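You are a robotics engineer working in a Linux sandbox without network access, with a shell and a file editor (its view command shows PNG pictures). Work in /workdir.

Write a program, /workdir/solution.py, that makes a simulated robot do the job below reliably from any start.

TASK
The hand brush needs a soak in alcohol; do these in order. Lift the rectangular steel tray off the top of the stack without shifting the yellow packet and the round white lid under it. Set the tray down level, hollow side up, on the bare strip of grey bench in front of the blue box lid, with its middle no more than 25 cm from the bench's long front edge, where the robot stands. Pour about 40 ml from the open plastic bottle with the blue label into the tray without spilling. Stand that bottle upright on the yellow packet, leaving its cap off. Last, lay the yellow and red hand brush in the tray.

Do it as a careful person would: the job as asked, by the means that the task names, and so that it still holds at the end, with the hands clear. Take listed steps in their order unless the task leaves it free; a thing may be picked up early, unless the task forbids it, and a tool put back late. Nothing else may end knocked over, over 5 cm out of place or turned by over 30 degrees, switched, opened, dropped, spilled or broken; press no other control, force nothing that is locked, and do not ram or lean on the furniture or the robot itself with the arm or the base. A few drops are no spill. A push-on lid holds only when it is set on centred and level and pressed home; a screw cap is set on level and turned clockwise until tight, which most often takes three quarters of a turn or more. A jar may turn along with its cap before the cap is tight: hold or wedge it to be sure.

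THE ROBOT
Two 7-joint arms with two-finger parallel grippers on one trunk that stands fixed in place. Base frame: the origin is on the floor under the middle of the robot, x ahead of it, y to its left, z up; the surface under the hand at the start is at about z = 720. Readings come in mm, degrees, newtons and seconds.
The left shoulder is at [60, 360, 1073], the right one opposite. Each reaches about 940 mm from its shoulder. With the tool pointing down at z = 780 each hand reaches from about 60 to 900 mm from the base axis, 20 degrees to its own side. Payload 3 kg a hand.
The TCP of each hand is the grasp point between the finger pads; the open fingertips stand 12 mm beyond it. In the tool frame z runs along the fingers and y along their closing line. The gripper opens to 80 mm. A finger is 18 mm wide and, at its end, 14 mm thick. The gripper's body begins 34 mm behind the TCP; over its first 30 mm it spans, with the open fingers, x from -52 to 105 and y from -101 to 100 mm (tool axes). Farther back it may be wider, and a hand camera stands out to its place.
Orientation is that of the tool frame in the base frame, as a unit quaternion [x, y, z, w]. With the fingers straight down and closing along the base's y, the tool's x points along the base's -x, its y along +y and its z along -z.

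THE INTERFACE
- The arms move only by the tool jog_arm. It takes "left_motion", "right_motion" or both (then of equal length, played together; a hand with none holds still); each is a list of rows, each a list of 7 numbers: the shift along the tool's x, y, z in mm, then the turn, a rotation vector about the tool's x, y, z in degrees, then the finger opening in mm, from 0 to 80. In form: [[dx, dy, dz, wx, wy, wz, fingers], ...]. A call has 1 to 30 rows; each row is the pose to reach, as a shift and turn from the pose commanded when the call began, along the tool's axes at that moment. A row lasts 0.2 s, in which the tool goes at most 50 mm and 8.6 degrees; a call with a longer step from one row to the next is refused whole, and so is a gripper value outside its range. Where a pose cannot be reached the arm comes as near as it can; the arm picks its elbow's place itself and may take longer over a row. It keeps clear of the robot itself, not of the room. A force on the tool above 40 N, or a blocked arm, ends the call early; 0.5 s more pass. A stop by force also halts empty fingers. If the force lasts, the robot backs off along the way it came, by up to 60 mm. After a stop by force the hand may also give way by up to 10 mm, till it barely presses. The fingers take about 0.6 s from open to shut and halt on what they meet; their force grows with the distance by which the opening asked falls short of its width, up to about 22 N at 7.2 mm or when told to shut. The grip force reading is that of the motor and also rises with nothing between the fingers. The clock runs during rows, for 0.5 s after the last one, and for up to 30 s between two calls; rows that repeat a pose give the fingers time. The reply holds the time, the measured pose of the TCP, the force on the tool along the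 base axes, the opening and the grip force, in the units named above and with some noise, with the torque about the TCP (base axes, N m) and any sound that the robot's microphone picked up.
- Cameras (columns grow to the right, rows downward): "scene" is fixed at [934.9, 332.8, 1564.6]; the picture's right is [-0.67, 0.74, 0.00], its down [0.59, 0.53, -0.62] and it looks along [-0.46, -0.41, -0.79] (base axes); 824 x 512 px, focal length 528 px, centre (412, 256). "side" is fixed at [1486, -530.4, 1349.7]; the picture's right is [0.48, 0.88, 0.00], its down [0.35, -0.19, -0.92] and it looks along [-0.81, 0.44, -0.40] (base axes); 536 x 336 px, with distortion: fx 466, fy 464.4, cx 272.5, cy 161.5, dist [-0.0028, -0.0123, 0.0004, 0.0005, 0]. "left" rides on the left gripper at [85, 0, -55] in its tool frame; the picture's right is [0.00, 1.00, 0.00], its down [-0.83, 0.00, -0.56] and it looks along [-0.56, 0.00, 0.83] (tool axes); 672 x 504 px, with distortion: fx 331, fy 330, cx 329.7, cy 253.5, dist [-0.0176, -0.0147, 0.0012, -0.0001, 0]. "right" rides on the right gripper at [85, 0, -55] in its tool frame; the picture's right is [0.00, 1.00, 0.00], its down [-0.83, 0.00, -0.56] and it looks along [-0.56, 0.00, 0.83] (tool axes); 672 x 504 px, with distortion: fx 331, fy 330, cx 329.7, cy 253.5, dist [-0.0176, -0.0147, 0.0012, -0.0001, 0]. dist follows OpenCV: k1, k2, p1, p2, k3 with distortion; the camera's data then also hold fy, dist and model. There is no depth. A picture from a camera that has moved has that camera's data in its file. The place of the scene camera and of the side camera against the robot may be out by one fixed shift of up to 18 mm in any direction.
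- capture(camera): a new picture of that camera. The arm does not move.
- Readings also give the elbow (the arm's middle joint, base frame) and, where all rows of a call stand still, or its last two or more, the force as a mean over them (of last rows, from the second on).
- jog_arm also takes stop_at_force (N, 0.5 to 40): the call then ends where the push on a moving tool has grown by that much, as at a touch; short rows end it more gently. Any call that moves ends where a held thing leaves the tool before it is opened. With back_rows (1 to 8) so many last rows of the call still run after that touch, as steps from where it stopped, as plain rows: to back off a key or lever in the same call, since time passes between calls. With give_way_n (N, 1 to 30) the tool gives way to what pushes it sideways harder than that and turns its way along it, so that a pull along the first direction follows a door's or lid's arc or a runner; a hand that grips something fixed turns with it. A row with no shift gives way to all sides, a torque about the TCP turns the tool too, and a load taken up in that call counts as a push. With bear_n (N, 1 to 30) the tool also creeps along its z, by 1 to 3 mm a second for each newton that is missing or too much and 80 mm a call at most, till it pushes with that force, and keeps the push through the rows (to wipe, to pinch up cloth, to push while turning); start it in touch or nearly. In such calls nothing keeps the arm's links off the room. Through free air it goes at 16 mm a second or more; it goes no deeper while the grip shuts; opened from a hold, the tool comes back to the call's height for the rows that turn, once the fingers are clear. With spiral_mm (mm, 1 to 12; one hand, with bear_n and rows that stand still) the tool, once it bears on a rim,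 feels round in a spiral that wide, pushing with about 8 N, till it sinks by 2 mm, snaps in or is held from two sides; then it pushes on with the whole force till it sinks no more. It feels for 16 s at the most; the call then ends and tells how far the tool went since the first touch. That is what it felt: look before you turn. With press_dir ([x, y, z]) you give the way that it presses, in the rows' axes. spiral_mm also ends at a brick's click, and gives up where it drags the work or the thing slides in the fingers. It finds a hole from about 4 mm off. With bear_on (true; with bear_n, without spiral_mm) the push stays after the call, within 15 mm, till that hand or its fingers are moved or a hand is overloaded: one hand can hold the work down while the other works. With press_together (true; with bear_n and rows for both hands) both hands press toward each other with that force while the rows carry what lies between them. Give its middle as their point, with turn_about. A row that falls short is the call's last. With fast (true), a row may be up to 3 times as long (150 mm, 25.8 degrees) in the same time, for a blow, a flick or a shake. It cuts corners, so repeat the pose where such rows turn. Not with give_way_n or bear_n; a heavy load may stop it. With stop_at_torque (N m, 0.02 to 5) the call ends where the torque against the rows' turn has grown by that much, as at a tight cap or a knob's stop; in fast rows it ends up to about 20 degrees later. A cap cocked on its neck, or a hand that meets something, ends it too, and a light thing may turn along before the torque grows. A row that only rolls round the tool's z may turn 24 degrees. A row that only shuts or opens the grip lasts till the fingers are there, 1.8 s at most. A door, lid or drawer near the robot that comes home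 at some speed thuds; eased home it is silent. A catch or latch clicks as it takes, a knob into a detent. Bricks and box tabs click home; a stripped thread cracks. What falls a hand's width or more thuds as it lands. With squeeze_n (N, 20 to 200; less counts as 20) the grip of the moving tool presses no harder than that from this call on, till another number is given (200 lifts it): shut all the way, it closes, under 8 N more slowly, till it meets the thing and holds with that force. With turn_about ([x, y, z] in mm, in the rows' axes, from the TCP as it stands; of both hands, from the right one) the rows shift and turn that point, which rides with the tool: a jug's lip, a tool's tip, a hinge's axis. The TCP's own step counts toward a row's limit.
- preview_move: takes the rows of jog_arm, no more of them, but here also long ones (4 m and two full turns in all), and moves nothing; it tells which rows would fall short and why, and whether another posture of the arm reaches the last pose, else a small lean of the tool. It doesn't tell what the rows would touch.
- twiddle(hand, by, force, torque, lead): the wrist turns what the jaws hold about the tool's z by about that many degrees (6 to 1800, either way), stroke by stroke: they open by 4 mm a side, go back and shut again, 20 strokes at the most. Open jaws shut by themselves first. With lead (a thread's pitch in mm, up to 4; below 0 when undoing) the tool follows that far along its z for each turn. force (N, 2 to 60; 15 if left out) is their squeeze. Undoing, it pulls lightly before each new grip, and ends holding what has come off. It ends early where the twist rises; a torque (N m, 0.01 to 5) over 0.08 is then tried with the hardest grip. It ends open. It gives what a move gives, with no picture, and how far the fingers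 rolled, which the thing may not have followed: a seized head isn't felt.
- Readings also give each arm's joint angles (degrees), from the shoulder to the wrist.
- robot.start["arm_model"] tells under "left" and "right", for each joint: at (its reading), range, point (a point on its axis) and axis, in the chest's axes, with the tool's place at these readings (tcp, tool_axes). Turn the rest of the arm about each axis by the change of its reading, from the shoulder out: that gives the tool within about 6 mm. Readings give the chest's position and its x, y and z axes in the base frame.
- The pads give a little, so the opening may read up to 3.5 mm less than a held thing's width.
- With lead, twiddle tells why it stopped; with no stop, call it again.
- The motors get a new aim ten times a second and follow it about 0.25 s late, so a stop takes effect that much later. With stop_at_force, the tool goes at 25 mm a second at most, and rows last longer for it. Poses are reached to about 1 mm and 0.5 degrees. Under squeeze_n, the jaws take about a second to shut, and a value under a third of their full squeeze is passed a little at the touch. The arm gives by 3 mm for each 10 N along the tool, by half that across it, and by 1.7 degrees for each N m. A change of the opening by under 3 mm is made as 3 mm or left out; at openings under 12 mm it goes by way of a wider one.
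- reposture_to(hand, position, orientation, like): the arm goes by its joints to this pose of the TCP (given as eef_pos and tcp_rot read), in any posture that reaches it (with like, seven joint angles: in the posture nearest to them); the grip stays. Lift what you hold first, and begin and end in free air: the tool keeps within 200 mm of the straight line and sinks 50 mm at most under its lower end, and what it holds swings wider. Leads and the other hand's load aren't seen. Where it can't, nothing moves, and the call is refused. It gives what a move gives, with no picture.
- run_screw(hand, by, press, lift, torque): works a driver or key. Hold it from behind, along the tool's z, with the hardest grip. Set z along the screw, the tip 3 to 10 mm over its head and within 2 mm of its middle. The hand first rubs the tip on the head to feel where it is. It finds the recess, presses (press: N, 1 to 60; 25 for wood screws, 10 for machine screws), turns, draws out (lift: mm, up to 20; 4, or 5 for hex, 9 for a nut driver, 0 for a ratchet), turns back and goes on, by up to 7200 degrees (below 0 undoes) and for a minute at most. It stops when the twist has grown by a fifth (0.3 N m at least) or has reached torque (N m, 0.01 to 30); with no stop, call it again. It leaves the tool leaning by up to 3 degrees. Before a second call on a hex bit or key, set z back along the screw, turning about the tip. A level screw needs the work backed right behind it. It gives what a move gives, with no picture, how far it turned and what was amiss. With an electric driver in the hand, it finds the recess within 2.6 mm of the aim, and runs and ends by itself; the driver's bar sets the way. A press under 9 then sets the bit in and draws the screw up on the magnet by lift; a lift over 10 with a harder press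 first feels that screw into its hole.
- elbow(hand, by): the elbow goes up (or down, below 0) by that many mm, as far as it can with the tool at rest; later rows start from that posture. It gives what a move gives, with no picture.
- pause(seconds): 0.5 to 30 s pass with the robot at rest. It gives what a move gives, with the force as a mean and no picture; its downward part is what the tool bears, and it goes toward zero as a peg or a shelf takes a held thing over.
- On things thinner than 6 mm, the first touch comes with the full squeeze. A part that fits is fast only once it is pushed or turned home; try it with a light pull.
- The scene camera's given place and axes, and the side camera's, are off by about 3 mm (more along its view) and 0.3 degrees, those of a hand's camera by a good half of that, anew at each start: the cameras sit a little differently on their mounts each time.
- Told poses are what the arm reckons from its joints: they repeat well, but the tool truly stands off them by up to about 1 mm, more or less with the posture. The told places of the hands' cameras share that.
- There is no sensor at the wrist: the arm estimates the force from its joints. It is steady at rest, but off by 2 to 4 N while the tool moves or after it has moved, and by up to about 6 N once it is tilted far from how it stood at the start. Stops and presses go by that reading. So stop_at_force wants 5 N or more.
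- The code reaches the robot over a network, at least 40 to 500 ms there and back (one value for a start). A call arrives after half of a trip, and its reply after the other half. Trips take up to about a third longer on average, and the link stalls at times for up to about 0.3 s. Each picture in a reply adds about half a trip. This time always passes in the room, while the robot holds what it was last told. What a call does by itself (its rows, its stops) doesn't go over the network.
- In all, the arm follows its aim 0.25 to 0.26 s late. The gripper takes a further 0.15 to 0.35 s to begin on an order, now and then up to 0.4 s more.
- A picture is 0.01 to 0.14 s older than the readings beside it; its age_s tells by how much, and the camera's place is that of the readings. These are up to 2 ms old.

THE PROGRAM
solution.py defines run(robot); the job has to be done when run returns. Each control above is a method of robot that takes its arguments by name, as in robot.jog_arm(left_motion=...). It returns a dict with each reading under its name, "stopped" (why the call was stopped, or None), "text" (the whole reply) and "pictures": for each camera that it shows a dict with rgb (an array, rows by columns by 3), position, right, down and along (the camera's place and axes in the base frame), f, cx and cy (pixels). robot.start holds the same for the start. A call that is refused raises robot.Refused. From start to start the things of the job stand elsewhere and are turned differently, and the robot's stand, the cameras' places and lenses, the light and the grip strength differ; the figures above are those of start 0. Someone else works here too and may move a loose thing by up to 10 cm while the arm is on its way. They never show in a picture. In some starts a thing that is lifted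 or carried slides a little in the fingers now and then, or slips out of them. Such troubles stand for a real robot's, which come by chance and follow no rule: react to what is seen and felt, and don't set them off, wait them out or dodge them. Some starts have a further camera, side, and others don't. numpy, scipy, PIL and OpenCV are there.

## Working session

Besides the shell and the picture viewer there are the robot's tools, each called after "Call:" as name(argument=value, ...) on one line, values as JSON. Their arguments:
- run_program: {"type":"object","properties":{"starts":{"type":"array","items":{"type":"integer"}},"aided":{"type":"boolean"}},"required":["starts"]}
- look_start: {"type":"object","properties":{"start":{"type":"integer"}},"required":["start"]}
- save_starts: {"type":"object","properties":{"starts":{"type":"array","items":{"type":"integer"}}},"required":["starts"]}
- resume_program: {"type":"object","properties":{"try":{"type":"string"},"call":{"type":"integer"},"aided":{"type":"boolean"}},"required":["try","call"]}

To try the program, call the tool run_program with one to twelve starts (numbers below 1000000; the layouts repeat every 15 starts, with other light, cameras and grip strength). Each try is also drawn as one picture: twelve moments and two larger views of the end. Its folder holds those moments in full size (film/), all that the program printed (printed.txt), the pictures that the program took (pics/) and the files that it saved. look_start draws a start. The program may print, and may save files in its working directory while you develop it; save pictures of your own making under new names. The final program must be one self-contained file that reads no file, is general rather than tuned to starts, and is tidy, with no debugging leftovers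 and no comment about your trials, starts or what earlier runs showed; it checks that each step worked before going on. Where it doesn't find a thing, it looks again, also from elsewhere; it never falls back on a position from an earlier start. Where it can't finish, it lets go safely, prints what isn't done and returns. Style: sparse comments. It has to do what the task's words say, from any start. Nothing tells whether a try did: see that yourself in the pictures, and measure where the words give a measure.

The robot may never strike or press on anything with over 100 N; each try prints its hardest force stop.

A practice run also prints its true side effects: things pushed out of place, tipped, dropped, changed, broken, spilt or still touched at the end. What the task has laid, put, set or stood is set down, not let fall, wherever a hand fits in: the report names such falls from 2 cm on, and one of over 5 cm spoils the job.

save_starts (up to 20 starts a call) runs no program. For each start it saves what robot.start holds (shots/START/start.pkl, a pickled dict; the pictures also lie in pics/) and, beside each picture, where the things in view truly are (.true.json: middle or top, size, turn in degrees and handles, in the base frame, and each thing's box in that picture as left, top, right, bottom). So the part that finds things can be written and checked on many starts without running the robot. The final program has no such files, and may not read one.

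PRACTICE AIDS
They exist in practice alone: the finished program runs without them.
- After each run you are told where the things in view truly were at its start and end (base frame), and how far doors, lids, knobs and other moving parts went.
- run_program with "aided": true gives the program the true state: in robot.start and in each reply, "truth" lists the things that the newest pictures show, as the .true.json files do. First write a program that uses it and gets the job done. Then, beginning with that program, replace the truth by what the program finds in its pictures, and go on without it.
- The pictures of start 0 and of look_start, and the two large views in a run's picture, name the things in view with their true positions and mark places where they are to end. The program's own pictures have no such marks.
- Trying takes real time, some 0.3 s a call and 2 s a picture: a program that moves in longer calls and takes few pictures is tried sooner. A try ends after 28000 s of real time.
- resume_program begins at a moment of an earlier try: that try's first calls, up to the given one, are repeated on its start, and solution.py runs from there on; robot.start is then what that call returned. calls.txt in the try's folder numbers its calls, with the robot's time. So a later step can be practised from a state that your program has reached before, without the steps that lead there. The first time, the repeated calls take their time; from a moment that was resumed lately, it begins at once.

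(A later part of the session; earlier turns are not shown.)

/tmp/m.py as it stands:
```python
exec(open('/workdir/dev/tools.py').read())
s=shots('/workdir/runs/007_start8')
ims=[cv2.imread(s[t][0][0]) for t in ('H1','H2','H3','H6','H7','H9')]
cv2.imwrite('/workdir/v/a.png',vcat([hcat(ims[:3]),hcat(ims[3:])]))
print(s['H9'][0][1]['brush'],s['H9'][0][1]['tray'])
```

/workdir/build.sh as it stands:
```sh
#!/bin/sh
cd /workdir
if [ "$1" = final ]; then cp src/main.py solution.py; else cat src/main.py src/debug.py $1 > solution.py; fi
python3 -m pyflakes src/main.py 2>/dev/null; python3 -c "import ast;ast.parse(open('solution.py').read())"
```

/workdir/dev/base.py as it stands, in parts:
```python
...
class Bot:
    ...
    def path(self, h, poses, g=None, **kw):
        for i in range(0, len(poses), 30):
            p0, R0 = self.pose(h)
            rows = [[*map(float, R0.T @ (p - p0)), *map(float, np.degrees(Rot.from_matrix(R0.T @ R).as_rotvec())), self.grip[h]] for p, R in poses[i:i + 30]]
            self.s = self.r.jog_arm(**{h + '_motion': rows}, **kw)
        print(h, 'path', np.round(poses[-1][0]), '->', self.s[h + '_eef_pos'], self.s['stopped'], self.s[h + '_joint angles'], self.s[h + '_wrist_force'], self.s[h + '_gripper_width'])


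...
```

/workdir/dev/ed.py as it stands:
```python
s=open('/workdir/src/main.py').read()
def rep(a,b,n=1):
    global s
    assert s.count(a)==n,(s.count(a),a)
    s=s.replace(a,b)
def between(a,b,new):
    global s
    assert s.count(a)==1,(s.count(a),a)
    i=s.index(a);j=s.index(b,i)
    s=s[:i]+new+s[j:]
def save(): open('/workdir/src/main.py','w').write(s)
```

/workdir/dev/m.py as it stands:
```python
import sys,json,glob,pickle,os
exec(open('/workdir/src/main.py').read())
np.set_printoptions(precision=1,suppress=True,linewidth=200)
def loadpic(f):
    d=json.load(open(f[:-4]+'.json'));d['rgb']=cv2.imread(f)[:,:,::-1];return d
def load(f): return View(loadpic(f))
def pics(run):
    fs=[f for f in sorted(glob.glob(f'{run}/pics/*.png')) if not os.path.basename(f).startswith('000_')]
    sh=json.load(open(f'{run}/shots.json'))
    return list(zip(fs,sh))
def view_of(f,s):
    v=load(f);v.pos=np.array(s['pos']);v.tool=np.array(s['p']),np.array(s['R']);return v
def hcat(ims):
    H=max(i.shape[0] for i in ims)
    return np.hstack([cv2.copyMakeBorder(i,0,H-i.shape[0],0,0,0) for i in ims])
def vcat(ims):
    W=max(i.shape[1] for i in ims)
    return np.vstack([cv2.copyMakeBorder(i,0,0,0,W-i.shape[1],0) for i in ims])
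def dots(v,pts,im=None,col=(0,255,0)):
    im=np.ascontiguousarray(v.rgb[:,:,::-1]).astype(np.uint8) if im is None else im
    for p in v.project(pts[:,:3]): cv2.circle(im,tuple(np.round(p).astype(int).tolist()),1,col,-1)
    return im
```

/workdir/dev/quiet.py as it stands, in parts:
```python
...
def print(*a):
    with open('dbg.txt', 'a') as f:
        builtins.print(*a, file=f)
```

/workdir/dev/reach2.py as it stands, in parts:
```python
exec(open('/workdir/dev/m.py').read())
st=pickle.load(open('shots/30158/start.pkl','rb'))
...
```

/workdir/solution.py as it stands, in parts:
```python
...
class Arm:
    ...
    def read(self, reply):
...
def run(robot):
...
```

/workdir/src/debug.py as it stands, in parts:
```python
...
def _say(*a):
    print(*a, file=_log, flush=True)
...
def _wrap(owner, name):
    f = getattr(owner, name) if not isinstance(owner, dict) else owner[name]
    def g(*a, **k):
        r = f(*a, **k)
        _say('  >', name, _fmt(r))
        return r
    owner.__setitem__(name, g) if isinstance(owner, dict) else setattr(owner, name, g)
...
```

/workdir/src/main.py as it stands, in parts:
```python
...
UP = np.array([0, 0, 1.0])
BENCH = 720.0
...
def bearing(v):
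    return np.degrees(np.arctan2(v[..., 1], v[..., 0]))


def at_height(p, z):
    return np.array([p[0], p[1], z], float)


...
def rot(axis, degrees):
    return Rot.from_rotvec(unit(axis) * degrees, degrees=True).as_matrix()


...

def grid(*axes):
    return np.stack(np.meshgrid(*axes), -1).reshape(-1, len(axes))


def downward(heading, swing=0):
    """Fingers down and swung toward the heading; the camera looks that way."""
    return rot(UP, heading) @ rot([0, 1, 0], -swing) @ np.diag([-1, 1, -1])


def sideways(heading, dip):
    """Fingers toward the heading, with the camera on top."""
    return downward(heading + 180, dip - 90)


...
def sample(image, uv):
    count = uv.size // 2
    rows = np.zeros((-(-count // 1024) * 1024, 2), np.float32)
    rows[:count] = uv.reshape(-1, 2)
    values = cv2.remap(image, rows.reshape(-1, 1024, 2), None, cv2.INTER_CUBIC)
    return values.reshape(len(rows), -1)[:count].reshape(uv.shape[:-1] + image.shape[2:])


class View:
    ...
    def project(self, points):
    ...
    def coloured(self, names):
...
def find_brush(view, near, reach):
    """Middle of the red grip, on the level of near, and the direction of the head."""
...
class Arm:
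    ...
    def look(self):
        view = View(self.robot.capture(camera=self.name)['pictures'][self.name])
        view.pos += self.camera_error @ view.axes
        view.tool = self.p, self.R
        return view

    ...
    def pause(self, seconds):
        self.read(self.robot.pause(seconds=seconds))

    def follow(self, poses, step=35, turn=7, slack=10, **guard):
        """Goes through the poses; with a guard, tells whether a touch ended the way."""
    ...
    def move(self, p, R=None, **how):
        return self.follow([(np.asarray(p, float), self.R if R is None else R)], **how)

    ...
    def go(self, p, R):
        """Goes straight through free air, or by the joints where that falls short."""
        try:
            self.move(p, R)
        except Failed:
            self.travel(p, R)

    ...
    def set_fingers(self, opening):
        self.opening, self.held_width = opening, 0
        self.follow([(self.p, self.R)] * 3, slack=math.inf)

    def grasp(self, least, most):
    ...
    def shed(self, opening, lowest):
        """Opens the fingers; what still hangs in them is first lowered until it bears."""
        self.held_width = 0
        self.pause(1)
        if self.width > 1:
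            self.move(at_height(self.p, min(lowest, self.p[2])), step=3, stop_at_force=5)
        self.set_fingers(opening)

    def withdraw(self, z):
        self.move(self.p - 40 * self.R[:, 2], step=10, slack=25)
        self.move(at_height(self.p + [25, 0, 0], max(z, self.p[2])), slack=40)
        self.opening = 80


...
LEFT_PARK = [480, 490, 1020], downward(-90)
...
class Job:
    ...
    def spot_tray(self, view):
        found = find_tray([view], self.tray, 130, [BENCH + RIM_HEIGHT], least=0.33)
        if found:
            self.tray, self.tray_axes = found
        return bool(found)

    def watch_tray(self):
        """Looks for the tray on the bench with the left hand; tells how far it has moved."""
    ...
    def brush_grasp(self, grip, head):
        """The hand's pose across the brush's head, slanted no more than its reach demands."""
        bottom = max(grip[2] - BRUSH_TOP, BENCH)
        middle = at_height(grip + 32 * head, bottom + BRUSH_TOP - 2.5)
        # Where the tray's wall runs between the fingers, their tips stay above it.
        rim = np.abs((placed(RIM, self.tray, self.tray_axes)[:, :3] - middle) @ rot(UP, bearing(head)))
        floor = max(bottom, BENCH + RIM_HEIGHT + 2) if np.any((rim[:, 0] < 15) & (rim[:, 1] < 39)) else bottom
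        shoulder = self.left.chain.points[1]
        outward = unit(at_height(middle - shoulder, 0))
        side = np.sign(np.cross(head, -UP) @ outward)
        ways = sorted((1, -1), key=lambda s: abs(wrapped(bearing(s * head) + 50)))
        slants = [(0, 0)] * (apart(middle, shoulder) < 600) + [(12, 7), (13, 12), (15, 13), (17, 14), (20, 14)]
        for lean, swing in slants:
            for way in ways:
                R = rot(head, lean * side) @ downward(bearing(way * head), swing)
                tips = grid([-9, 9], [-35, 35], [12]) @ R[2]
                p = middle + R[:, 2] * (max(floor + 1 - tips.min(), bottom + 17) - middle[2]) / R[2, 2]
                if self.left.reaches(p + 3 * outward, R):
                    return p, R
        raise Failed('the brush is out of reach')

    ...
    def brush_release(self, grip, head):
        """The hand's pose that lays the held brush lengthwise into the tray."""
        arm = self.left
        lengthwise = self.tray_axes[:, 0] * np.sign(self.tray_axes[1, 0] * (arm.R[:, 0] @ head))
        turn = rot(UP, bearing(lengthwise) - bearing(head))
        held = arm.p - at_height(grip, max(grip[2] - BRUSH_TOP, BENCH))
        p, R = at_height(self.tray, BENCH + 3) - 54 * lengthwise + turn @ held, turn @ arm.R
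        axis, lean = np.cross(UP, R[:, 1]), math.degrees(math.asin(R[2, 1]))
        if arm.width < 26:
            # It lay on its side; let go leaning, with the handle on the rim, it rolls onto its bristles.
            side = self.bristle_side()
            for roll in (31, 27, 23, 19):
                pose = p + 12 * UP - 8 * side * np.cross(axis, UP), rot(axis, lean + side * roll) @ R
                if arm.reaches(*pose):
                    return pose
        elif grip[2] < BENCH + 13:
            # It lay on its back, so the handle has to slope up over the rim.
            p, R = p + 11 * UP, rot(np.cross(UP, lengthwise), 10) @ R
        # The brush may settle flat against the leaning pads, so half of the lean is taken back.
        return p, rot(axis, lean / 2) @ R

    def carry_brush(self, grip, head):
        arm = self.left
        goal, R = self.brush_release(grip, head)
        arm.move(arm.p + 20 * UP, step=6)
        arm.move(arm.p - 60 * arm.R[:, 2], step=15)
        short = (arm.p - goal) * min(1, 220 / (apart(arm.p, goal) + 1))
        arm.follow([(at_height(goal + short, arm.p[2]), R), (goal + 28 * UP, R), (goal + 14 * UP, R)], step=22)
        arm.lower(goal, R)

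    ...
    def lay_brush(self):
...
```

View /workdir/v/a.png

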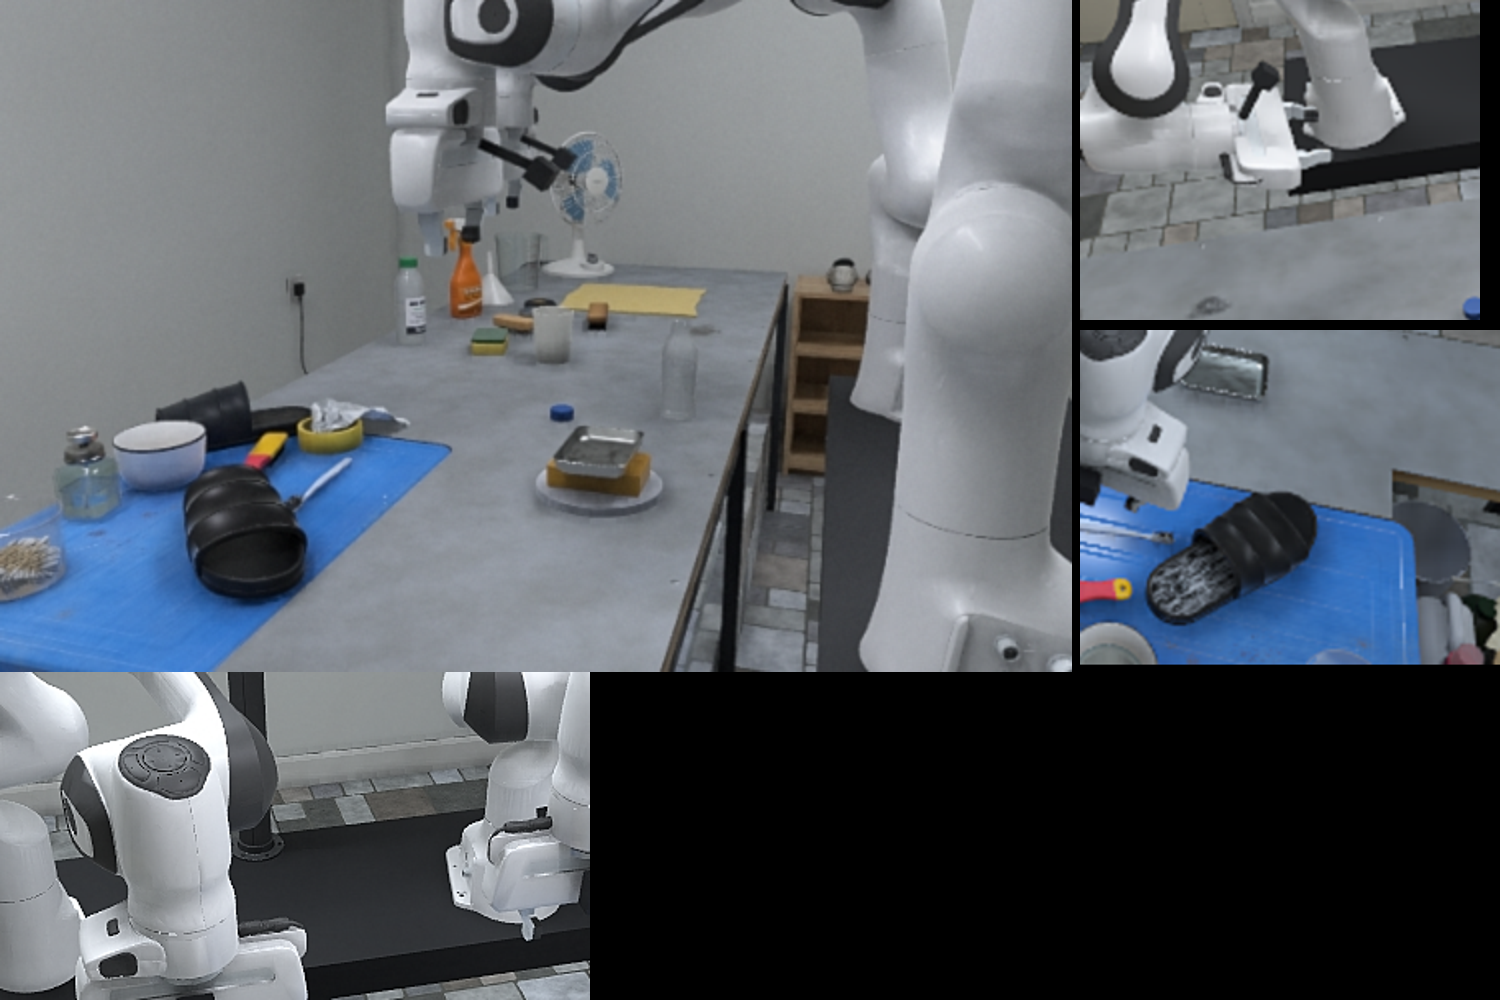

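```bash
cd /workdir; cat > dev/slips.py <<'E'
import glob,re,os
from PIL import Image, ImageDraw
out=[];n=0
for r in sorted(glob.glob('runs/0*')):
    try: L=[l.split() for l in open(r+'/calls.txt')]
    except: continue
    src=open(r+'/solution.py').read() if os.path.exists(r+'/solution.py') else ''
    if src.count('def run(')>1 or '_forced' in src or 'random' in src.split('def run(')[-1]: continue
    s=''.join(l[3][0] for l in L if len(l)>3 and l[0].isdigit())
    m=re.search(r'rcrcjcjc',s[50:])
    if not m: continue
    n+=1
    tail=s[50+m.end():]
    if len(tail)>13: out.append((r,50+m.end(),tail)); print(r,50+m.end(),tail)
print(n)
E
python3 dev/slips.py
```

```text
runs/009_start20 103 jjjjjcjcjcjcjcjc
runs/010_start20 102 jjjjjjcjjjjjcj
runs/012_start23 98 jjjjjjcjjjjjjcj
runs/013_start20 123 jjjjjjcjjjjjcj
runs/013_start21 100 jjjjjjcjjjjjjcj
runs/013_start22 101 jjjjjpjjjrcjcjcjjjjjjcjjjjjcj
runs/013_start24 127 jjjjjjcjjjjjjcj
runs/013_start26 112 jjjpjjjrcjcjcjjjpjjjrcjcjcjjjjjjcjjjjjcj
runs/013_start27 127 jjjjjjcjjjjjcj
runs/013_start29 100 jjjjjjcjjjjjcj
runs/014_start30 94 jjjjjjcjjjjjcj
runs/015_start31 119 jjjjjjcjjjjjcj
runs/015_start32 94 jjjjjjcjjjjjjcj
runs/015_start33 110 jjjjjpjjjrcjcjcjjjjjjcjjjjjjcj
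runs/015_start34 59 jcjcjcjccjjcjcjpccjccjcjcjcjcjcjcpcjcjpccjccjcjjjcjcjcjcrcrcjcjcjjjjpjjjrcjcjcjjjjpjjjrcjcjcjjjjjpjjjrcjcjcjjjjjjcjjjjjcj
runs/015_start35 94 jjjjjjcjjjjjcj
runs/015_start36 97 jjjpjjjrcjcjcjjjjjjcjjjjjjcj
runs/015_start38 94 jjjjjjcjjjjjcj
runs/015_start39 120 jjjjjjcjjjjjcj
runs/015_start40 96 jjjjjjcjjjjjcj
runs/015_start41 95 jjjjjjcjjjjjcj
runs/015_start43 96 jjjjjjcjjjjjcj
runs/028_start54 99 jjjjjcjjjjjjcj
runs/028_start58 98 jjjpjjjrcjcjcjjjjjcjjjjjcj
runs/029_start68 97 jjjjjcjjjjjjcj
runs/029_start69 99 jjjjpjjjrcjcjcjjcjjjcjjjjjcj
runs/029_start70 125 jjjjjcjjjjjjcj
runs/029_start77 98 jjjjjcjjjjjjcj
runs/033_start90 117 jjjpjjjrcjcjcjjjjjjjjjjcj
runs/035_start73 134 jjjjjcjjjjjjcj
runs/035_start95 121 jjjjjcjjjjjjcj
runs/036_start106 101 jjjjjcjjjjjjcj
runs/036_start107 161 jjjjjcjjjjjjcj
runs/037_start113 93 jjjjjcjjjjjjcj
runs/037_start114 93 jjjjjcjjjjjjcj
runs/038_start128 92 jcjcjcjccjjcjccjcjjjcjcjcjcrcrcjcjcjjjpjjjrcjcjcjjjjjjjjjjjcj
runs/039_start20141 123 jjjjjpjjjrcjcjcjjjjjjjjjjjcj
runs/039_start20143 106 jjjjpjjjrcjcjcjjcjjjjjjjjcj
runs/048_start20137 93 jjjjjcjjjjjjcj
runs/050_start135 92 jjjpjjjrcjcjcjjjjjjjjjjjcj
runs/051_start30148 92 jjjjpjjjrcjcjcjjjjjjjjjjcj
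runs/051_start30153 92 jjjpjjjrcjcjcjjjjjjjjjjcj
155
```

```bash
cd /workdir; cat > dev/slips2.py <<'E'
exec(open('/workdir/dev/m.py').read())
import re
ims=[]
for r in '013_start22 013_start26 015_start33 015_start34 015_start36 028_start58 029_start69 033_start90 038_start128 039_start20141 039_start20143 050_start135 051_start30148 051_start30153 051_start30158'.split():
    r='runs/'+r
    L=[l.split() for l in open(r+'/calls.txt')]
    L=[l for l in L if len(l)>3 and l[0].isdigit()]
    s=''.join(l[3][0] for l in L)
    fs=[f for f in sorted(glob.glob(f'{r}/pics/*.png')) if not os.path.basename(f).startswith('000_')]
    for m in re.finditer(r'c(j{3,6})pjjjrc',s):
        k=s[:m.end()].count('c')-1
        if 'left' not in fs[k]: continue
        v=load(fs[k]); 
        fd=find_brush(v,np.array([800,120,742.]),350)
        im=cv2.resize(cv2.imread(fs[k]),(336,252))
        t=f'{r[5:]} {len(m.group(1))} '+(str(fd[0][:2].round().astype(int).tolist()) if fd else '')
        cv2.putText(im,t,(2,14),0,0.45,(0,255,0),1); ims.append(im)
while len(ims)%4: ims.append(ims[0]*0)
cv2.imwrite('v/a.png',vcat([hcat(ims[i:i+4]) for i in range(0,len(ims),4)]))
E
python3 dev/slips2.py
```

```text
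(no output)
```

View /workdir/v/a.png

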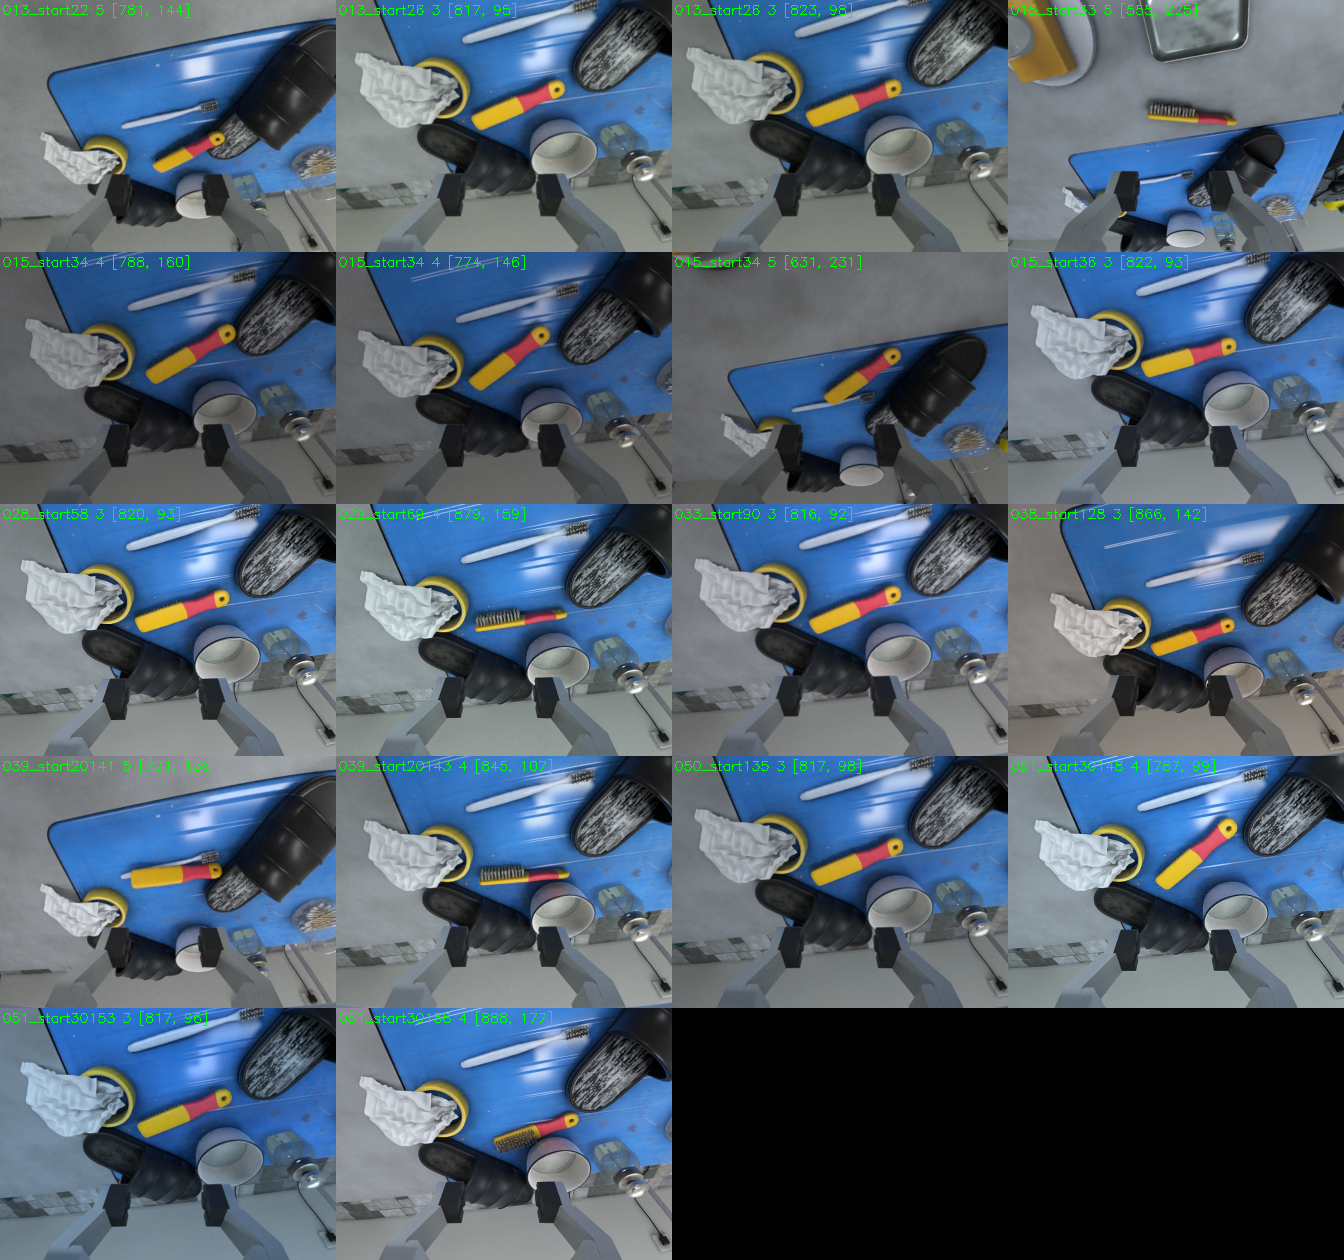

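```bash
cd /workdir; python3 - <<'E'
exec(open('/workdir/dev/ed.py').read())
rep('''def grid(*axes):''','''def lean_of(R):
    """The axis and the turn that would level the line along which the fingers close."""
    return np.cross(UP, R[:, 1]), math.degrees(math.asin(R[2, 1]))


def grid(*axes):''')
rep('''        axis, lean = np.cross(UP, R[:, 1]), math.degrees(math.asin(R[2, 1]))
''','''        axis, lean = lean_of(R)
''')
rep('''        arm.move(arm.p - 60 * arm.R[:, 2], step=15)
''','''        # The hand swings upright under its wrist as it rises.
        upright = rot(*lean_of(arm.R)) @ arm.R
        arm.move(arm.p - 170 * arm.R[:, 2] + 110 * upright[:, 2], upright, step=15)
''')
rep('''(17, 14), (20, 14)]''','''(17, 14), (20, 14), (23, 17)]''')
save()
E
diff src/main.py src/main_v9.py; cat >> src/debug.py <<'E'
for _n in ('brush_release',): _wrap(Job, _n)
E
./build.sh
```

```text
70,74d69
< def lean_of(R):
<     """The axis and the turn that would level the line along which the fingers close."""
<     return np.cross(UP, R[:, 1]), math.degrees(math.asin(R[2, 1]))
< 
< 
996c991
<         slants = [(0, 0)] * (apart(middle, shoulder) < 600) + [(12, 7), (13, 12), (15, 13), (17, 14), (20, 14), (23, 17)]
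---
>         slants = [(0, 0)] * (apart(middle, shoulder) < 600) + [(12, 7), (13, 12), (15, 13), (17, 14), (20, 14)]
1042c1037
<         axis, lean = lean_of(R)
---
>         axis, lean = np.cross(UP, R[:, 1]), math.degrees(math.asin(R[2, 1]))
1060,1062c1055
<         # The hand swings upright under its wrist as it rises.
<         upright = rot(*lean_of(arm.R)) @ arm.R
<         arm.move(arm.p - 170 * arm.R[:, 2] + 110 * upright[:, 2], upright, step=15)
---
>         arm.move(arm.p - 60 * arm.R[:, 2], step=15)
```

Call:
run_program(starts=[69,20143,30158,30148])

```text
start 69: the program ran to its end; ended at 178 s after 131 calls; force stops 0; side effects: hand brush tipped; picture: runs/053_start69/film.png
truly, at the start (base frame, mm): steel dish for used swabs middle [430.0, 50.0, 771.0], turned -90.0 degrees; bench front top [428.0, 220.0, 720.0], turned -90.0 degrees; alcohol refill bottle middle [387.0, -306.0, 795.0], turned 5.0 degrees; yellow taped packet middle [430.0, 50.0, 747.0], turned -90.0 degrees; yellow hand brush middle [870.0, 112.0, 732.0], turned -73.0 degrees; blue screw cap middle [550.0, -200.0, 728.0], turned -90.0 degrees; black right sandal middle [766.0, 309.0, 760.0], turned 136.0 degrees; pale blue toothbrush middle [765.0, 141.0, 727.0], turned 95.0 degrees; white pail lid middle [430.0, 50.0, 726.0], turned -90.0 degrees
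truly, at the end (base frame, mm): steel dish for used swabs middle [457.0, 264.0, 729.0], turned -90.0 degrees; bench front top [428.0, 220.0, 720.0], turned -90.0 degrees; alcohol refill bottle middle [429.0, 48.0, 837.0], turned 12.0 degrees; yellow taped packet middle [430.0, 50.0, 747.0], turned -90.0 degrees; yellow hand brush middle [461.0, 289.0, 744.0], turned -93.0 degrees; blue screw cap middle [550.0, -200.0, 728.0], turned -90.0 degrees; cream brush cup middle [660.0, -520.0, 768.0], turned -90.0 degrees; black right sandal middle [766.0, 309.0, 760.0], turned 136.0 degrees
truly, parts that move: steel pump dish slides from 0 (shut) to 6 (open) mm: -0 at the start, -0 to -0 on the way, -0 at the end
Poured about 46 ml.
All steps are done.

start 20143: the program ran to its end; ended at 228 s after 165 calls; force stops 0; side effects: none; picture: runs/053_start20143/film.png
truly, at the start (base frame, mm): steel dish for used swabs middle [380.0, 0.0, 771.0], turned -90.0 degrees; bench front top [378.0, 170.0, 720.0], turned -90.0 degrees; alcohol refill bottle middle [346.0, -385.0, 795.0], turned -36.0 degrees; yellow taped packet middle [380.0, 0.0, 747.0], turned -90.0 degrees; yellow hand brush middle [820.0, 62.0, 732.0], turned -73.0 degrees; blue screw cap middle [500.0, -250.0, 728.0], turned -90.0 degrees; black right sandal middle [716.0, 259.0, 760.0], turned 136.0 degrees; pale blue toothbrush middle [715.0, 91.0, 727.0], turned 95.0 degrees; steel pump dish middle [930.0, 242.0, 815.0], slid to -0.0 (shut 0.0, open 6.0); steel pump collar middle [930.0, 242.0, 768.0], turned -81.0 degrees; white pail lid middle [380.0, 0.0, 726.0], turned -90.0 degrees; cotton swab middle [868.0, 389.0, 747.0], turned -74.0 degrees; cotton swab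 middle [867.0, 384.0, 741.0], turned -66.0 degrees; cotton swab middle [865.0, 395.0, 743.0], turned -99.0 degrees; cotton swab middle [870.0, 394.0, 743.0], turned -99.0 degrees; cotton swab middle [871.0, 386.0, 741.0], turned -66.0 degrees
truly, at the end (base frame, mm): steel dish for used swabs middle [406.0, 214.0, 729.0], turned -90.0 degrees; bench front top [378.0, 170.0, 720.0], turned -90.0 degrees; alcohol refill bottle middle [378.0, -3.0, 837.0], turned -18.0 degrees; yellow taped packet middle [380.0, 0.0, 747.0], turned -90.0 degrees; yellow hand brush middle [405.0, 236.0, 738.0], turned -90.0 degrees; blue screw cap middle [500.0, -250.0, 728.0], turned -90.0 degrees; cream brush cup middle [610.0, -570.0, 768.0], turned -90.0 degrees; black right sandal middle [716.0, 259.0, 760.0], turned 136.0 degrees
truly, parts that move: steel pump dish slides from 0 (shut) to 6 (open) mm: -0 at the start, -0 to -0 on the way, -0 at the end
Poured about 37 ml.
All steps are done.

start 30158: the program ran to its end; ended at 216 s after 126 calls; force stops 0; side effects: none; picture: runs/053_start30158/film.png
truly, at the start (base frame, mm): steel dish for used swabs middle [430.0, 50.0, 771.0], turned -90.0 degrees; bench front top [428.0, 220.0, 720.0], turned -90.0 degrees; alcohol refill bottle middle [383.0, -257.0, 795.0], turned 8.0 degrees; yellow taped packet middle [430.0, 50.0, 747.0], turned -90.0 degrees; yellow hand brush middle [870.0, 112.0, 732.0], turned -73.0 degrees; blue screw cap middle [550.0, -200.0, 728.0], turned -90.0 degrees; white wipe middle [825.0, -41.0, 750.0], its own corners [[820.0, 37.0, 747.0], [758.0, -105.0, 721.0], [872.0, -129.0, 720.0], [844.0, 31.0, 744.0]], 58% lying open; white pail lid middle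 [430.0, 50.0, 726.0], turned -90.0 degrees; black right sandal middle [766.0, 310.0, 760.0], turned 136.0 degrees; pale blue toothbrush middle [765.0, 141.0, 727.0], turned 95.0 degrees; yellow tape roll middle [830.0, 2.0, 735.0], turned -50.0 degrees; cream brush cup middle [660.0, -520.0, 768.0], turned -90.0 degrees
truly, at the end (base frame, mm): steel dish for used swabs middle [453.0, 264.0, 729.0], turned -90.0 degrees; bench front top [428.0, 220.0, 720.0], turned -90.0 degrees; alcohol refill bottle middle [430.0, 47.0, 837.0], turned 8.0 degrees; yellow taped packet middle [430.0, 50.0, 747.0], turned -90.0 degrees; yellow hand brush middle [453.0, 287.0, 738.0], turned -92.0 degrees; blue screw cap middle [550.0, -200.0, 728.0], turned -90.0 degrees; cream brush cup middle [660.0, -520.0, 768.0], turned -90.0 degrees; black right sandal middle [766.0, 310.0, 760.0], turned 136.0 degrees
truly, parts that move: steel pump dish slides from 0 (shut) to 6 (open) mm: -0 at the start, -0 to -0 on the way, -0 at the end
Poured about 47 ml.
All steps are done.

start 30148: the program ran to its end; ended at 172 s after 135 calls; force stops 0; side effects: none; picture: runs/053_start30148/film.png
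truly, at the start (base frame, mm): steel dish for used swabs middle [380.0, 0.0, 771.0], turned -90.0 degrees; bench front top [378.0, 170.0, 720.0], turned -90.0 degrees; alcohol refill bottle middle [346.0, -385.0, 795.0], turned -36.0 degrees; yellow taped packet middle [380.0, 0.0, 747.0], turned -90.0 degrees; yellow hand brush middle [820.0, 62.0, 732.0], turned -73.0 degrees; blue screw cap middle [500.0, -250.0, 728.0], turned -90.0 degrees; black right sandal middle [716.0, 259.0, 760.0], turned 136.0 degrees; pale blue toothbrush middle [715.0, 91.0, 727.0], turned 95.0 degrees; white pail lid middle [380.0, 0.0, 726.0], turned -90.0 degrees
truly, at the end (base frame, mm): steel dish for used swabs middle [403.0, 216.0, 729.0], turned -90.0 degrees; bench front top [378.0, 170.0, 720.0], turned -90.0 degrees; alcohol refill bottle middle [378.0, -5.0, 837.0], turned -19.0 degrees; yellow taped packet middle [380.0, 0.0, 747.0], turned -90.0 degrees; yellow hand brush middle [401.0, 238.0, 738.0], turned -90.0 degrees; blue screw cap middle [500.0, -250.0, 728.0], turned -90.0 degrees; cream brush cup middle [610.0, -570.0, 768.0], turned -90.0 degrees; black right sandal middle [716.0, 259.0, 760.0], turned 136.0 degrees
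truly, parts that move: steel pump dish slides from 0 (shut) to 6 (open) mm: -0 at the start, -0 to -0 on the way, -0 at the end
Poured about 38 ml.
All steps are done.
```

```bash
cd /workdir; for s in 69 20143 30158 30148; do echo == $s; awk '/FINAL LEVEL/{b=""} {b=b"\n"$0} END{print b}' runs/053_start$s/dbg.txt | grep -v "pic \|fits\|snap\|watch_tray\|find_tray\| r go" | cut -c1-175 | sed 's/q=\[[^]]*\]//' | grep -v "withdraw\|travel"; done
sed -i "s/^for r in '.*'.split():/for r in sys.argv[1:]:/" dev/slips2.py; python3 dev/slips2.py 053_start69 053_start20143 053_start30158 053_start30148
```

```text
== 69

FINAL LEVEL 46.0
  > find_brush ([858.28, 140.46, 742.0], [0.29, -0.96, -0.0])
  > find_brush ([860.0, 141.5, 742.0], [0.3, -0.96, -0.0])
132 l take_brush [837, 128, 856]  w=79.6 
  > find_brush ([860.44, 141.33, 742.0], [0.3, -0.95, -0.0])
134 l take_brush [854, 117, 786]  w=41.6 
  > find_brush ([860.14, 141.04, 742.0], [0.3, -0.95, -0.0])
136 l take_brush [868, 111, 743]  w=41.6 
138 l set_fingers [869, 111, 743]  w=29.0 
  > take_brush ([860.14, 141.04, 742.0], [0.3, -0.95, -0.0])
  > brush_release ([456.34, 287.66, 746.35], R[88.3, 12.6, 172.4])
139 l carry_brush [869, 111, 764]  w=29.0 
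141 l carry_brush [824, 112, 816]  w=30.3 
142 l carry_brush [819, 113, 816]  w=0.0 stopped in row 1 (left hand): the held thing left the tool; the commanded pose is now the 
143 l pause [819, 113, 816]  w=0.0 
145 l set_fingers [819, 113, 816]  w=43.9 
  > find_brush ([809.6, 145.28, 742.0], [0.69, -0.73, 0.0])
152 l take_brush [803, 116, 858]  w=79.9 
  > find_brush ([809.75, 149.47, 742.0], [0.7, -0.71, 0.0])
153 l take_brush [826, 122, 784]  w=41.9 
  > find_brush ([814.73, 147.66, 730.96], [0.72, -0.7, 0.0])
156 l take_brush [838, 126, 741]  w=41.9 
158 l set_fingers [838, 125, 741]  w=29.8 
  > take_brush ([814.73, 147.66, 730.96], [0.72, -0.7, 0.0])
  > brush_release ([457.42, 286.41, 755.45], R[87.9, -3.1, 174.2])
159 l carry_brush [837, 126, 760]  w=29.8 
161 l carry_brush [807, 105, 816]  w=29.7 
165 l carry_brush [456, 285, 771]  w=24.5 
168 l lower [457, 286, 761]  w=24.4 stopped in row 10 (left hand): the force on the tool changed by as much as was asked; the 
169 l lower [457, 285, 760]  w=24.4 stopped in row 2 (left hand): the force on the tool changed by as much as was asked; the c
171 l set_fingers [457, 285, 760]  w=44.4 
175 l go [458, 296, 930]  w=80.0 
  > find_brush ([463.01, 321.25, 747.67], [-0.08, -1.0, -0.0])
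  > brush_in_tray True
178 l go [480, 491, 1020]  w=80.0 
== 20143

FINAL LEVEL 58.25
  > find_brush ([806.8, 88.79, 742.0], [0.3, -0.95, -0.0])
  > find_brush ([808.67, 90.56, 742.0], [0.3, -0.96, -0.0])
200 l take_brush [790, 66, 858]  w=79.6 
  > find_brush ([809.65, 90.7, 742.0], [0.3, -0.95, -0.0])
202 l take_brush [807, 64, 785]  w=41.6 
  > find_brush ([809.9, 90.55, 742.0], [0.3, -0.95, -0.0])
205 l take_brush [820, 60, 742]  w=41.6 
207 l set_fingers [819, 60, 740]  w=29.7 
  > take_brush ([809.9, 90.55, 742.0], [0.3, -0.95, -0.0])
  > brush_release ([404.92, 235.17, 743.5], R[88.7, 6.9, 174.0])
208 l carry_brush [819, 60, 760]  w=29.7 
210 l carry_brush [784, 57, 816]  w=29.7 
215 l carry_brush [405, 234, 756]  w=29.4 
218 l lower [405, 234, 746]  w=29.4 stopped in row 9 (left hand): the force on the tool changed by as much as was asked; the c
219 l set_fingers [405, 234, 746]  w=43.5 
224 l go [405, 243, 930]  w=79.6 
  > find_brush ([403.82, 265.79, 747.58], [-0.0, -1.0, -0.0])
  > brush_in_tray True
227 l go [481, 491, 1019]  w=79.6 
== 30158

FINAL LEVEL 39.0
  > find_brush ([854.79, 140.74, 742.0], [0.3, -0.95, -0.0])
  > find_brush ([858.15, 140.96, 742.0], [0.3, -0.95, -0.0])
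183 l take_brush [834, 127, 856]  w=80.1 
  > find_brush ([860.39, 140.52, 742.0], [0.3, -0.95, -0.0])
186 l take_brush [855, 117, 786]  w=42.0 
  > find_brush ([861.19, 140.02, 742.0], [0.3, -0.95, -0.0])
189 l take_brush [870, 109, 744]  w=42.0 
191 l set_fingers [870, 109, 744]  w=28.8 
  > take_brush ([861.19, 140.02, 742.0], [0.3, -0.95, -0.0])
  > brush_release ([452.42, 284.96, 746.38], R[88.6, 12.8, 172.2])
193 l carry_brush [869, 110, 763]  w=28.8 
195 l carry_brush [824, 110, 816]  w=28.8 
200 l carry_brush [453, 285, 761]  w=28.8 
204 l lower [452, 284, 751]  w=28.8 stopped in row 11 (left hand): the force on the tool changed by as much as was asked; the 
206 l lower [453, 284, 750]  w=28.8 stopped in row 3 (left hand): the force on the tool changed by as much as was asked; the c
207 l set_fingers [453, 284, 750]  w=43.7 
212 l go [454, 293, 930]  w=79.8 
  > find_brush ([453.97, 318.38, 748.32], [-0.03, -1.0, -0.0])
  > brush_in_tray True
216 l go [480, 491, 1020]  w=79.8 
== 30148

FINAL LEVEL 54.25
  > find_brush ([808.02, 88.75, 742.0], [0.3, -0.95, -0.0])
  > find_brush ([808.88, 90.43, 742.0], [0.3, -0.95, -0.0])
146 l take_brush [790, 67, 858]  w=79.8 
  > find_brush ([808.98, 90.31, 742.0], [0.3, -0.95, -0.0])
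148 l take_brush [807, 62, 784]  w=41.8 
  > find_brush ([809.58, 90.0, 742.0], [0.3, -0.95, -0.0])
150 l take_brush [819, 60, 741]  w=41.8 
152 l set_fingers [819, 60, 742]  w=29.3 
  > take_brush ([809.58, 90.0, 742.0], [0.3, -0.95, -0.0])
  > brush_release ([402.2, 237.21, 744.41], R[89.3, 7.3, 174.0])
154 l carry_brush [819, 60, 761]  w=29.2 
155 l carry_brush [784, 56, 816]  w=29.2 
160 l carry_brush [403, 238, 758]  w=29.2 
163 l lower [403, 238, 748]  w=29.2 stopped in row 10 (left hand): the force on the tool changed by as much as was asked; the 
165 l set_fingers [402, 237, 748]  w=44.2 
169 l go [402, 244, 930]  w=80.0 
  > find_brush ([400.6, 268.49, 748.39], [-0.01, -1.0, -0.0])
  > brush_in_tray True
172 l go [480, 491, 1019]  w=80.0 
```

View /workdir/v/a.png

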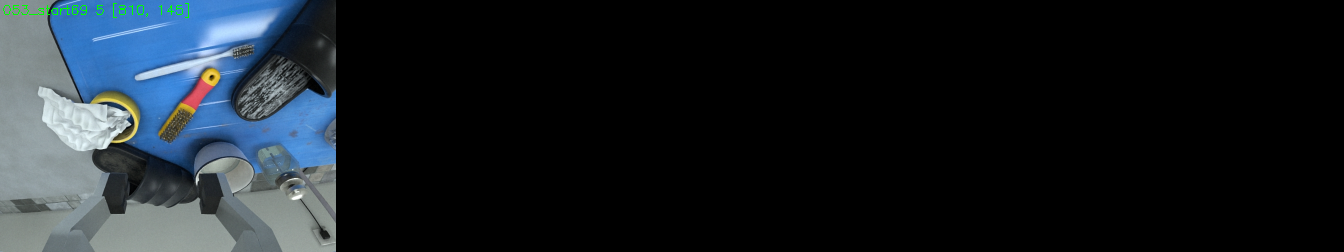

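```bash
cd /workdir; python3 - <<'E'
exec(open('/workdir/dev/m.py').read())
P=pics('runs/053_start69')[-4:]
ims=[cv2.imread(f) for f,s in P]
cv2.imwrite('v/a.png',vcat([hcat(ims[:2]),hcat(ims[2:])]))
E
```

```text
(no output)
```

View /workdir/v/a.png

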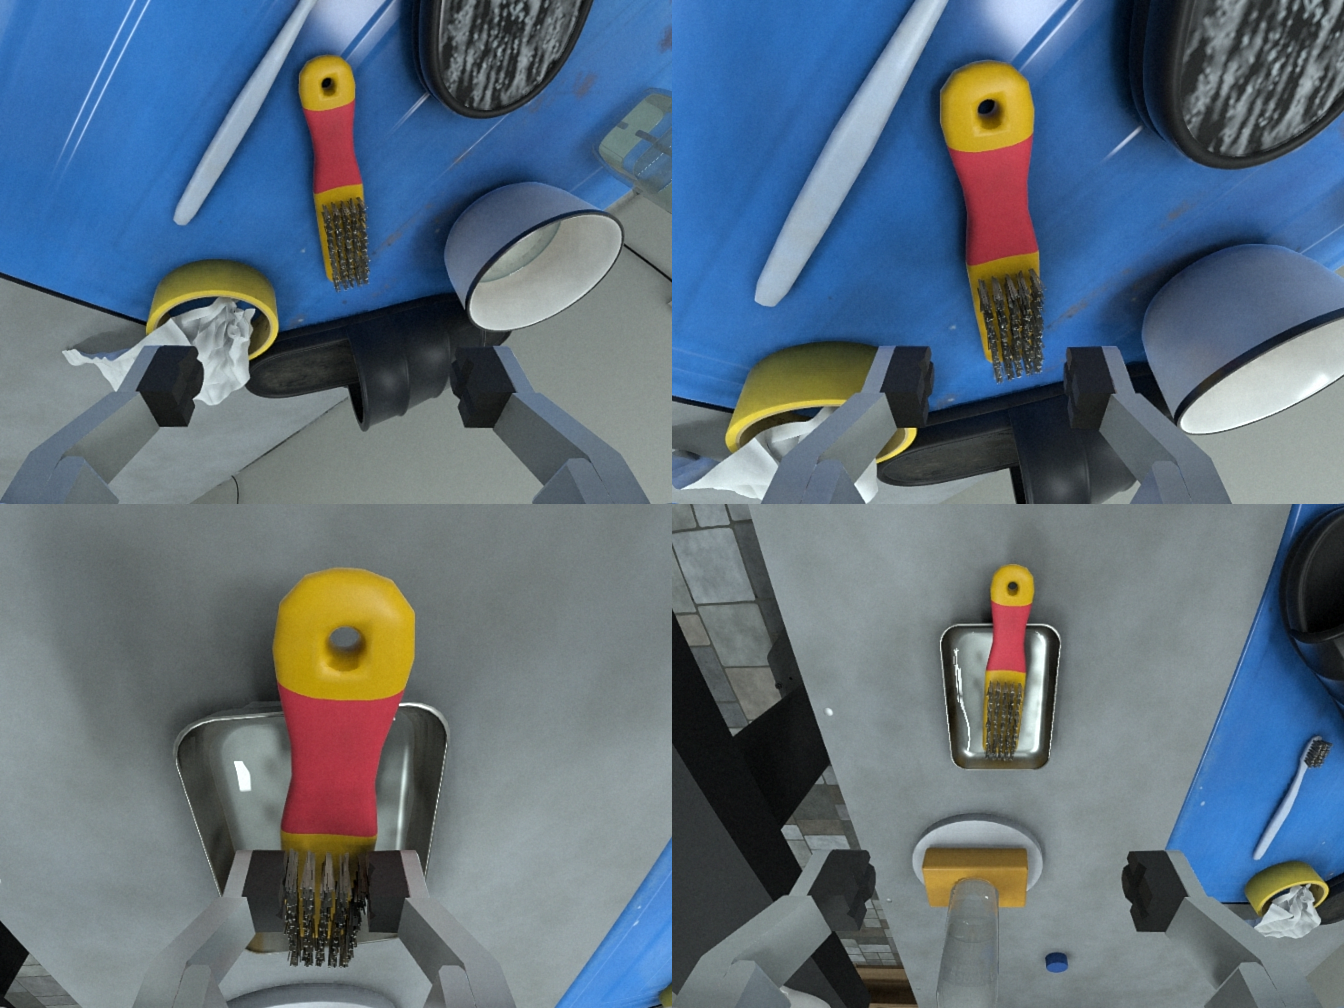

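```bash
cd /workdir; cat > dev/back.py <<'E'
exec(open('/workdir/dev/m.py').read())
res=[]
for r in sorted(glob.glob('runs/0[2-9]*')):
    fs=[f for f in sorted(glob.glob(f'{r}/pics/*_left.png')) if not os.path.basename(f).startswith('000_')]
    if not fs: continue
    v=load(fs[-1])
    if abs(v.pos[2]-985)>6: continue
    fd=find_brush(v,at_height(v.pos+[0,-115,0],748),160)
    if not fd: continue
    grip,head=fd
    spots=grip+grid(np.arange(50,91.),np.arange(-6,7.),[0])@rot(UP,bearing(head)).T
    uv=v.project(spots)
    y=sample(v.coloured(['yellow']),uv).mean()
    red=np.median(sample(v.rgb,v.project(grip+grid(np.arange(-8,9.),np.arange(-3,4.),[0])@rot(UP,bearing(head)).T))[:,0])
    b=np.median(sample(v.rgb,uv)[:,0])/red
    res.append((round(float(b),2),round(float(y),2),r[5:]))
res.sort(); print(len(res)); print(res[:16]); print(res[-3:]); print(sorted(res,key=lambda t:t[1])[:14])
E
python3 dev/back.py; tail -3 runs/053_start69/calls.txt
```

```text
175
[(0.36, 0.35, '024_start30'), (0.36, 0.37, '021_start30'), (0.38, 0.45, '053_start69'), (0.9, 0.95, '024_start49'), (0.92, 0.93, '040_start20143'), (0.94, 0.9, '039_start20143'), (0.96, 1.0, '020_start22'), (0.96, 1.0, '030_start9'), (0.96, 1.0, '031_start7'), (0.96, 1.0, '034_start95'), (0.96, 1.0, '035_start75'), (0.96, 1.0, '035_start95'), (0.96, 1.0, '037_start116'), (0.96, 1.0, '047_start9'), (0.97, 1.0, '023_start45'), (0.97, 1.0, '024_start29')]
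[(1.05, 1.0, '038_start124'), (1.05, 1.0, '039_start20138'), (1.06, 1.0, '032_start84')]
[(0.36, 0.35, '024_start30'), (0.36, 0.37, '021_start30'), (0.38, 0.45, '053_start69'), (0.94, 0.9, '039_start20143'), (0.92, 0.93, '040_start20143'), (0.9, 0.95, '024_start49'), (0.96, 1.0, '020_start22'), (0.96, 1.0, '030_start9'), (0.96, 1.0, '031_start7'), (0.96, 1.0, '034_start95'), (0.96, 1.0, '035_start75'), (0.96, 1.0, '035_start95'), (0.96, 1.0, '037_start116'), (0.96, 1.0, '047_start9')]
129 174.9 s jog_arm
130 175.1 s capture
131 177.5 s jog_arm
```

```bash
cd /workdir; python3 - <<'E'
exec(open('/workdir/dev/ed.py').read())
between('''    def brush_in_tray(self):''','''    def lay_brush(self):''','''    def turn_brush_over(self, grip, head):
        """Swings the brush end over end by its handle; it pivots in the pads once its tip bears on the tray."""
        arm, heading = self.left, bearing(head)
        p, R = at_height(grip - 32 * head, BENCH + 25), downward(heading, 20)
        arm.opening = 50
        arm.follow([(p - 60 * R[:, 2], R), (p, R)], step=12)
        if arm.grasp(24, 40):
            inward = self.tray_axes[:, 0] * np.sign(self.tray_axes[:, 0] @ head)
            tip = at_height(self.tray + 30 * inward, BENCH + 2)
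            swing = [(tip + 138 * (math.sin(t) * UP - math.cos(t) * inward), sideways(bearing(inward), dip))
                     for t, dip in zip(np.radians(np.linspace(68, 11, 12)), np.linspace(0, 60, 12))]
            above = swing[0][0] + 35 * UP
            try:
                arm.follow([(p + 50 * UP, R), (above, downward(heading + 90)), (above, swing[0][1])], step=12)
                arm.follow(swing, step=6, turn=3, stop_at_force=20)
                arm.set_fingers(50)
            except Dropped:
                arm.shed(50, BENCH + 30)
        arm.withdraw(900)

    def brush_in_tray(self):
        """Whether the brush lies flat in the tray; from its back it is first turned onto its bristles."""
        for turns_left in (2, 1, 0):
            self.left.go(at_height(self.tray + [0, 30, 0], 930), downward(-90))
            view = self.left.look()
            if not self.spot_tray(view):
                self.watch_tray()
            found = find_brush(view, self.tray + 11 * UP, 160)
            if not found:
                return False
            grip, head = found
            middle, tip = (np.abs((grip + d * head - self.tray) @ self.tray_axes) for d in (30, 105))
            span = np.arange(-20, 21)[:, None]
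            on_its_side = sample(view.coloured(['red']), view.project(grip + span * np.cross(UP, head))).sum() < 18
            if on_its_side or max(middle[0] / 45, middle[1] / 25, tip[0] / 62, tip[1] / 32) > 1:
                return False
            face = grip + grid(np.arange(50, 91), np.arange(-6, 7), [0]) @ rot(UP, bearing(head)).T
            on_its_back = sample(view.coloured(['yellow']), view.project(face)).mean() < 0.65
            if not (on_its_back and turns_left and head @ (self.stack - self.tray) > 0):
                return True
            self.turn_brush_over(grip, head)

''')
save()
E
grep -n "def lay_brush" src/main.py; cat dev/ed.py
cat > src/inject_turn.py <<'E'

def run(robot):
    job = Job(robot)
    job.left.opening = 80
    job.tray = np.array([440, 255, 737.0]); job.stack = np.array([415, 30, 762.0])
    job.watch_tray()
    _f = Arm.follow
    def f(self, poses, **k):
        if len(poses) == 12:
            for i in range(0, 12, 4):
                self.robot.capture(camera='scene'); self.look()
                r = _f(self, poses[i:i + 4], **k)
                _say('force', self.robot.pause(seconds=0.5)['left_wrist_force'])
                if r: break
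            self.robot.capture(camera='scene'); self.look()
            return r
        return _f(self, poses, **k)
    Arm.follow = f
    print(job.brush_in_tray())
    job.left.go(*LEFT_PARK)
E
./build.sh src/inject_turn.py
```

```text
1109:    def lay_brush(self):
s=open('/workdir/src/main.py').read()
def rep(a,b,n=1):
    global s
    assert s.count(a)==n,(s.count(a),a)
    s=s.replace(a,b)
def between(a,b,new):
    global s
    assert s.count(a)==1,(s.count(a),a)
    i=s.index(a);j=s.index(b,i)
    s=s[:i]+new+s[j:]
def save(): open('/workdir/src/main.py','w').write(s)
```

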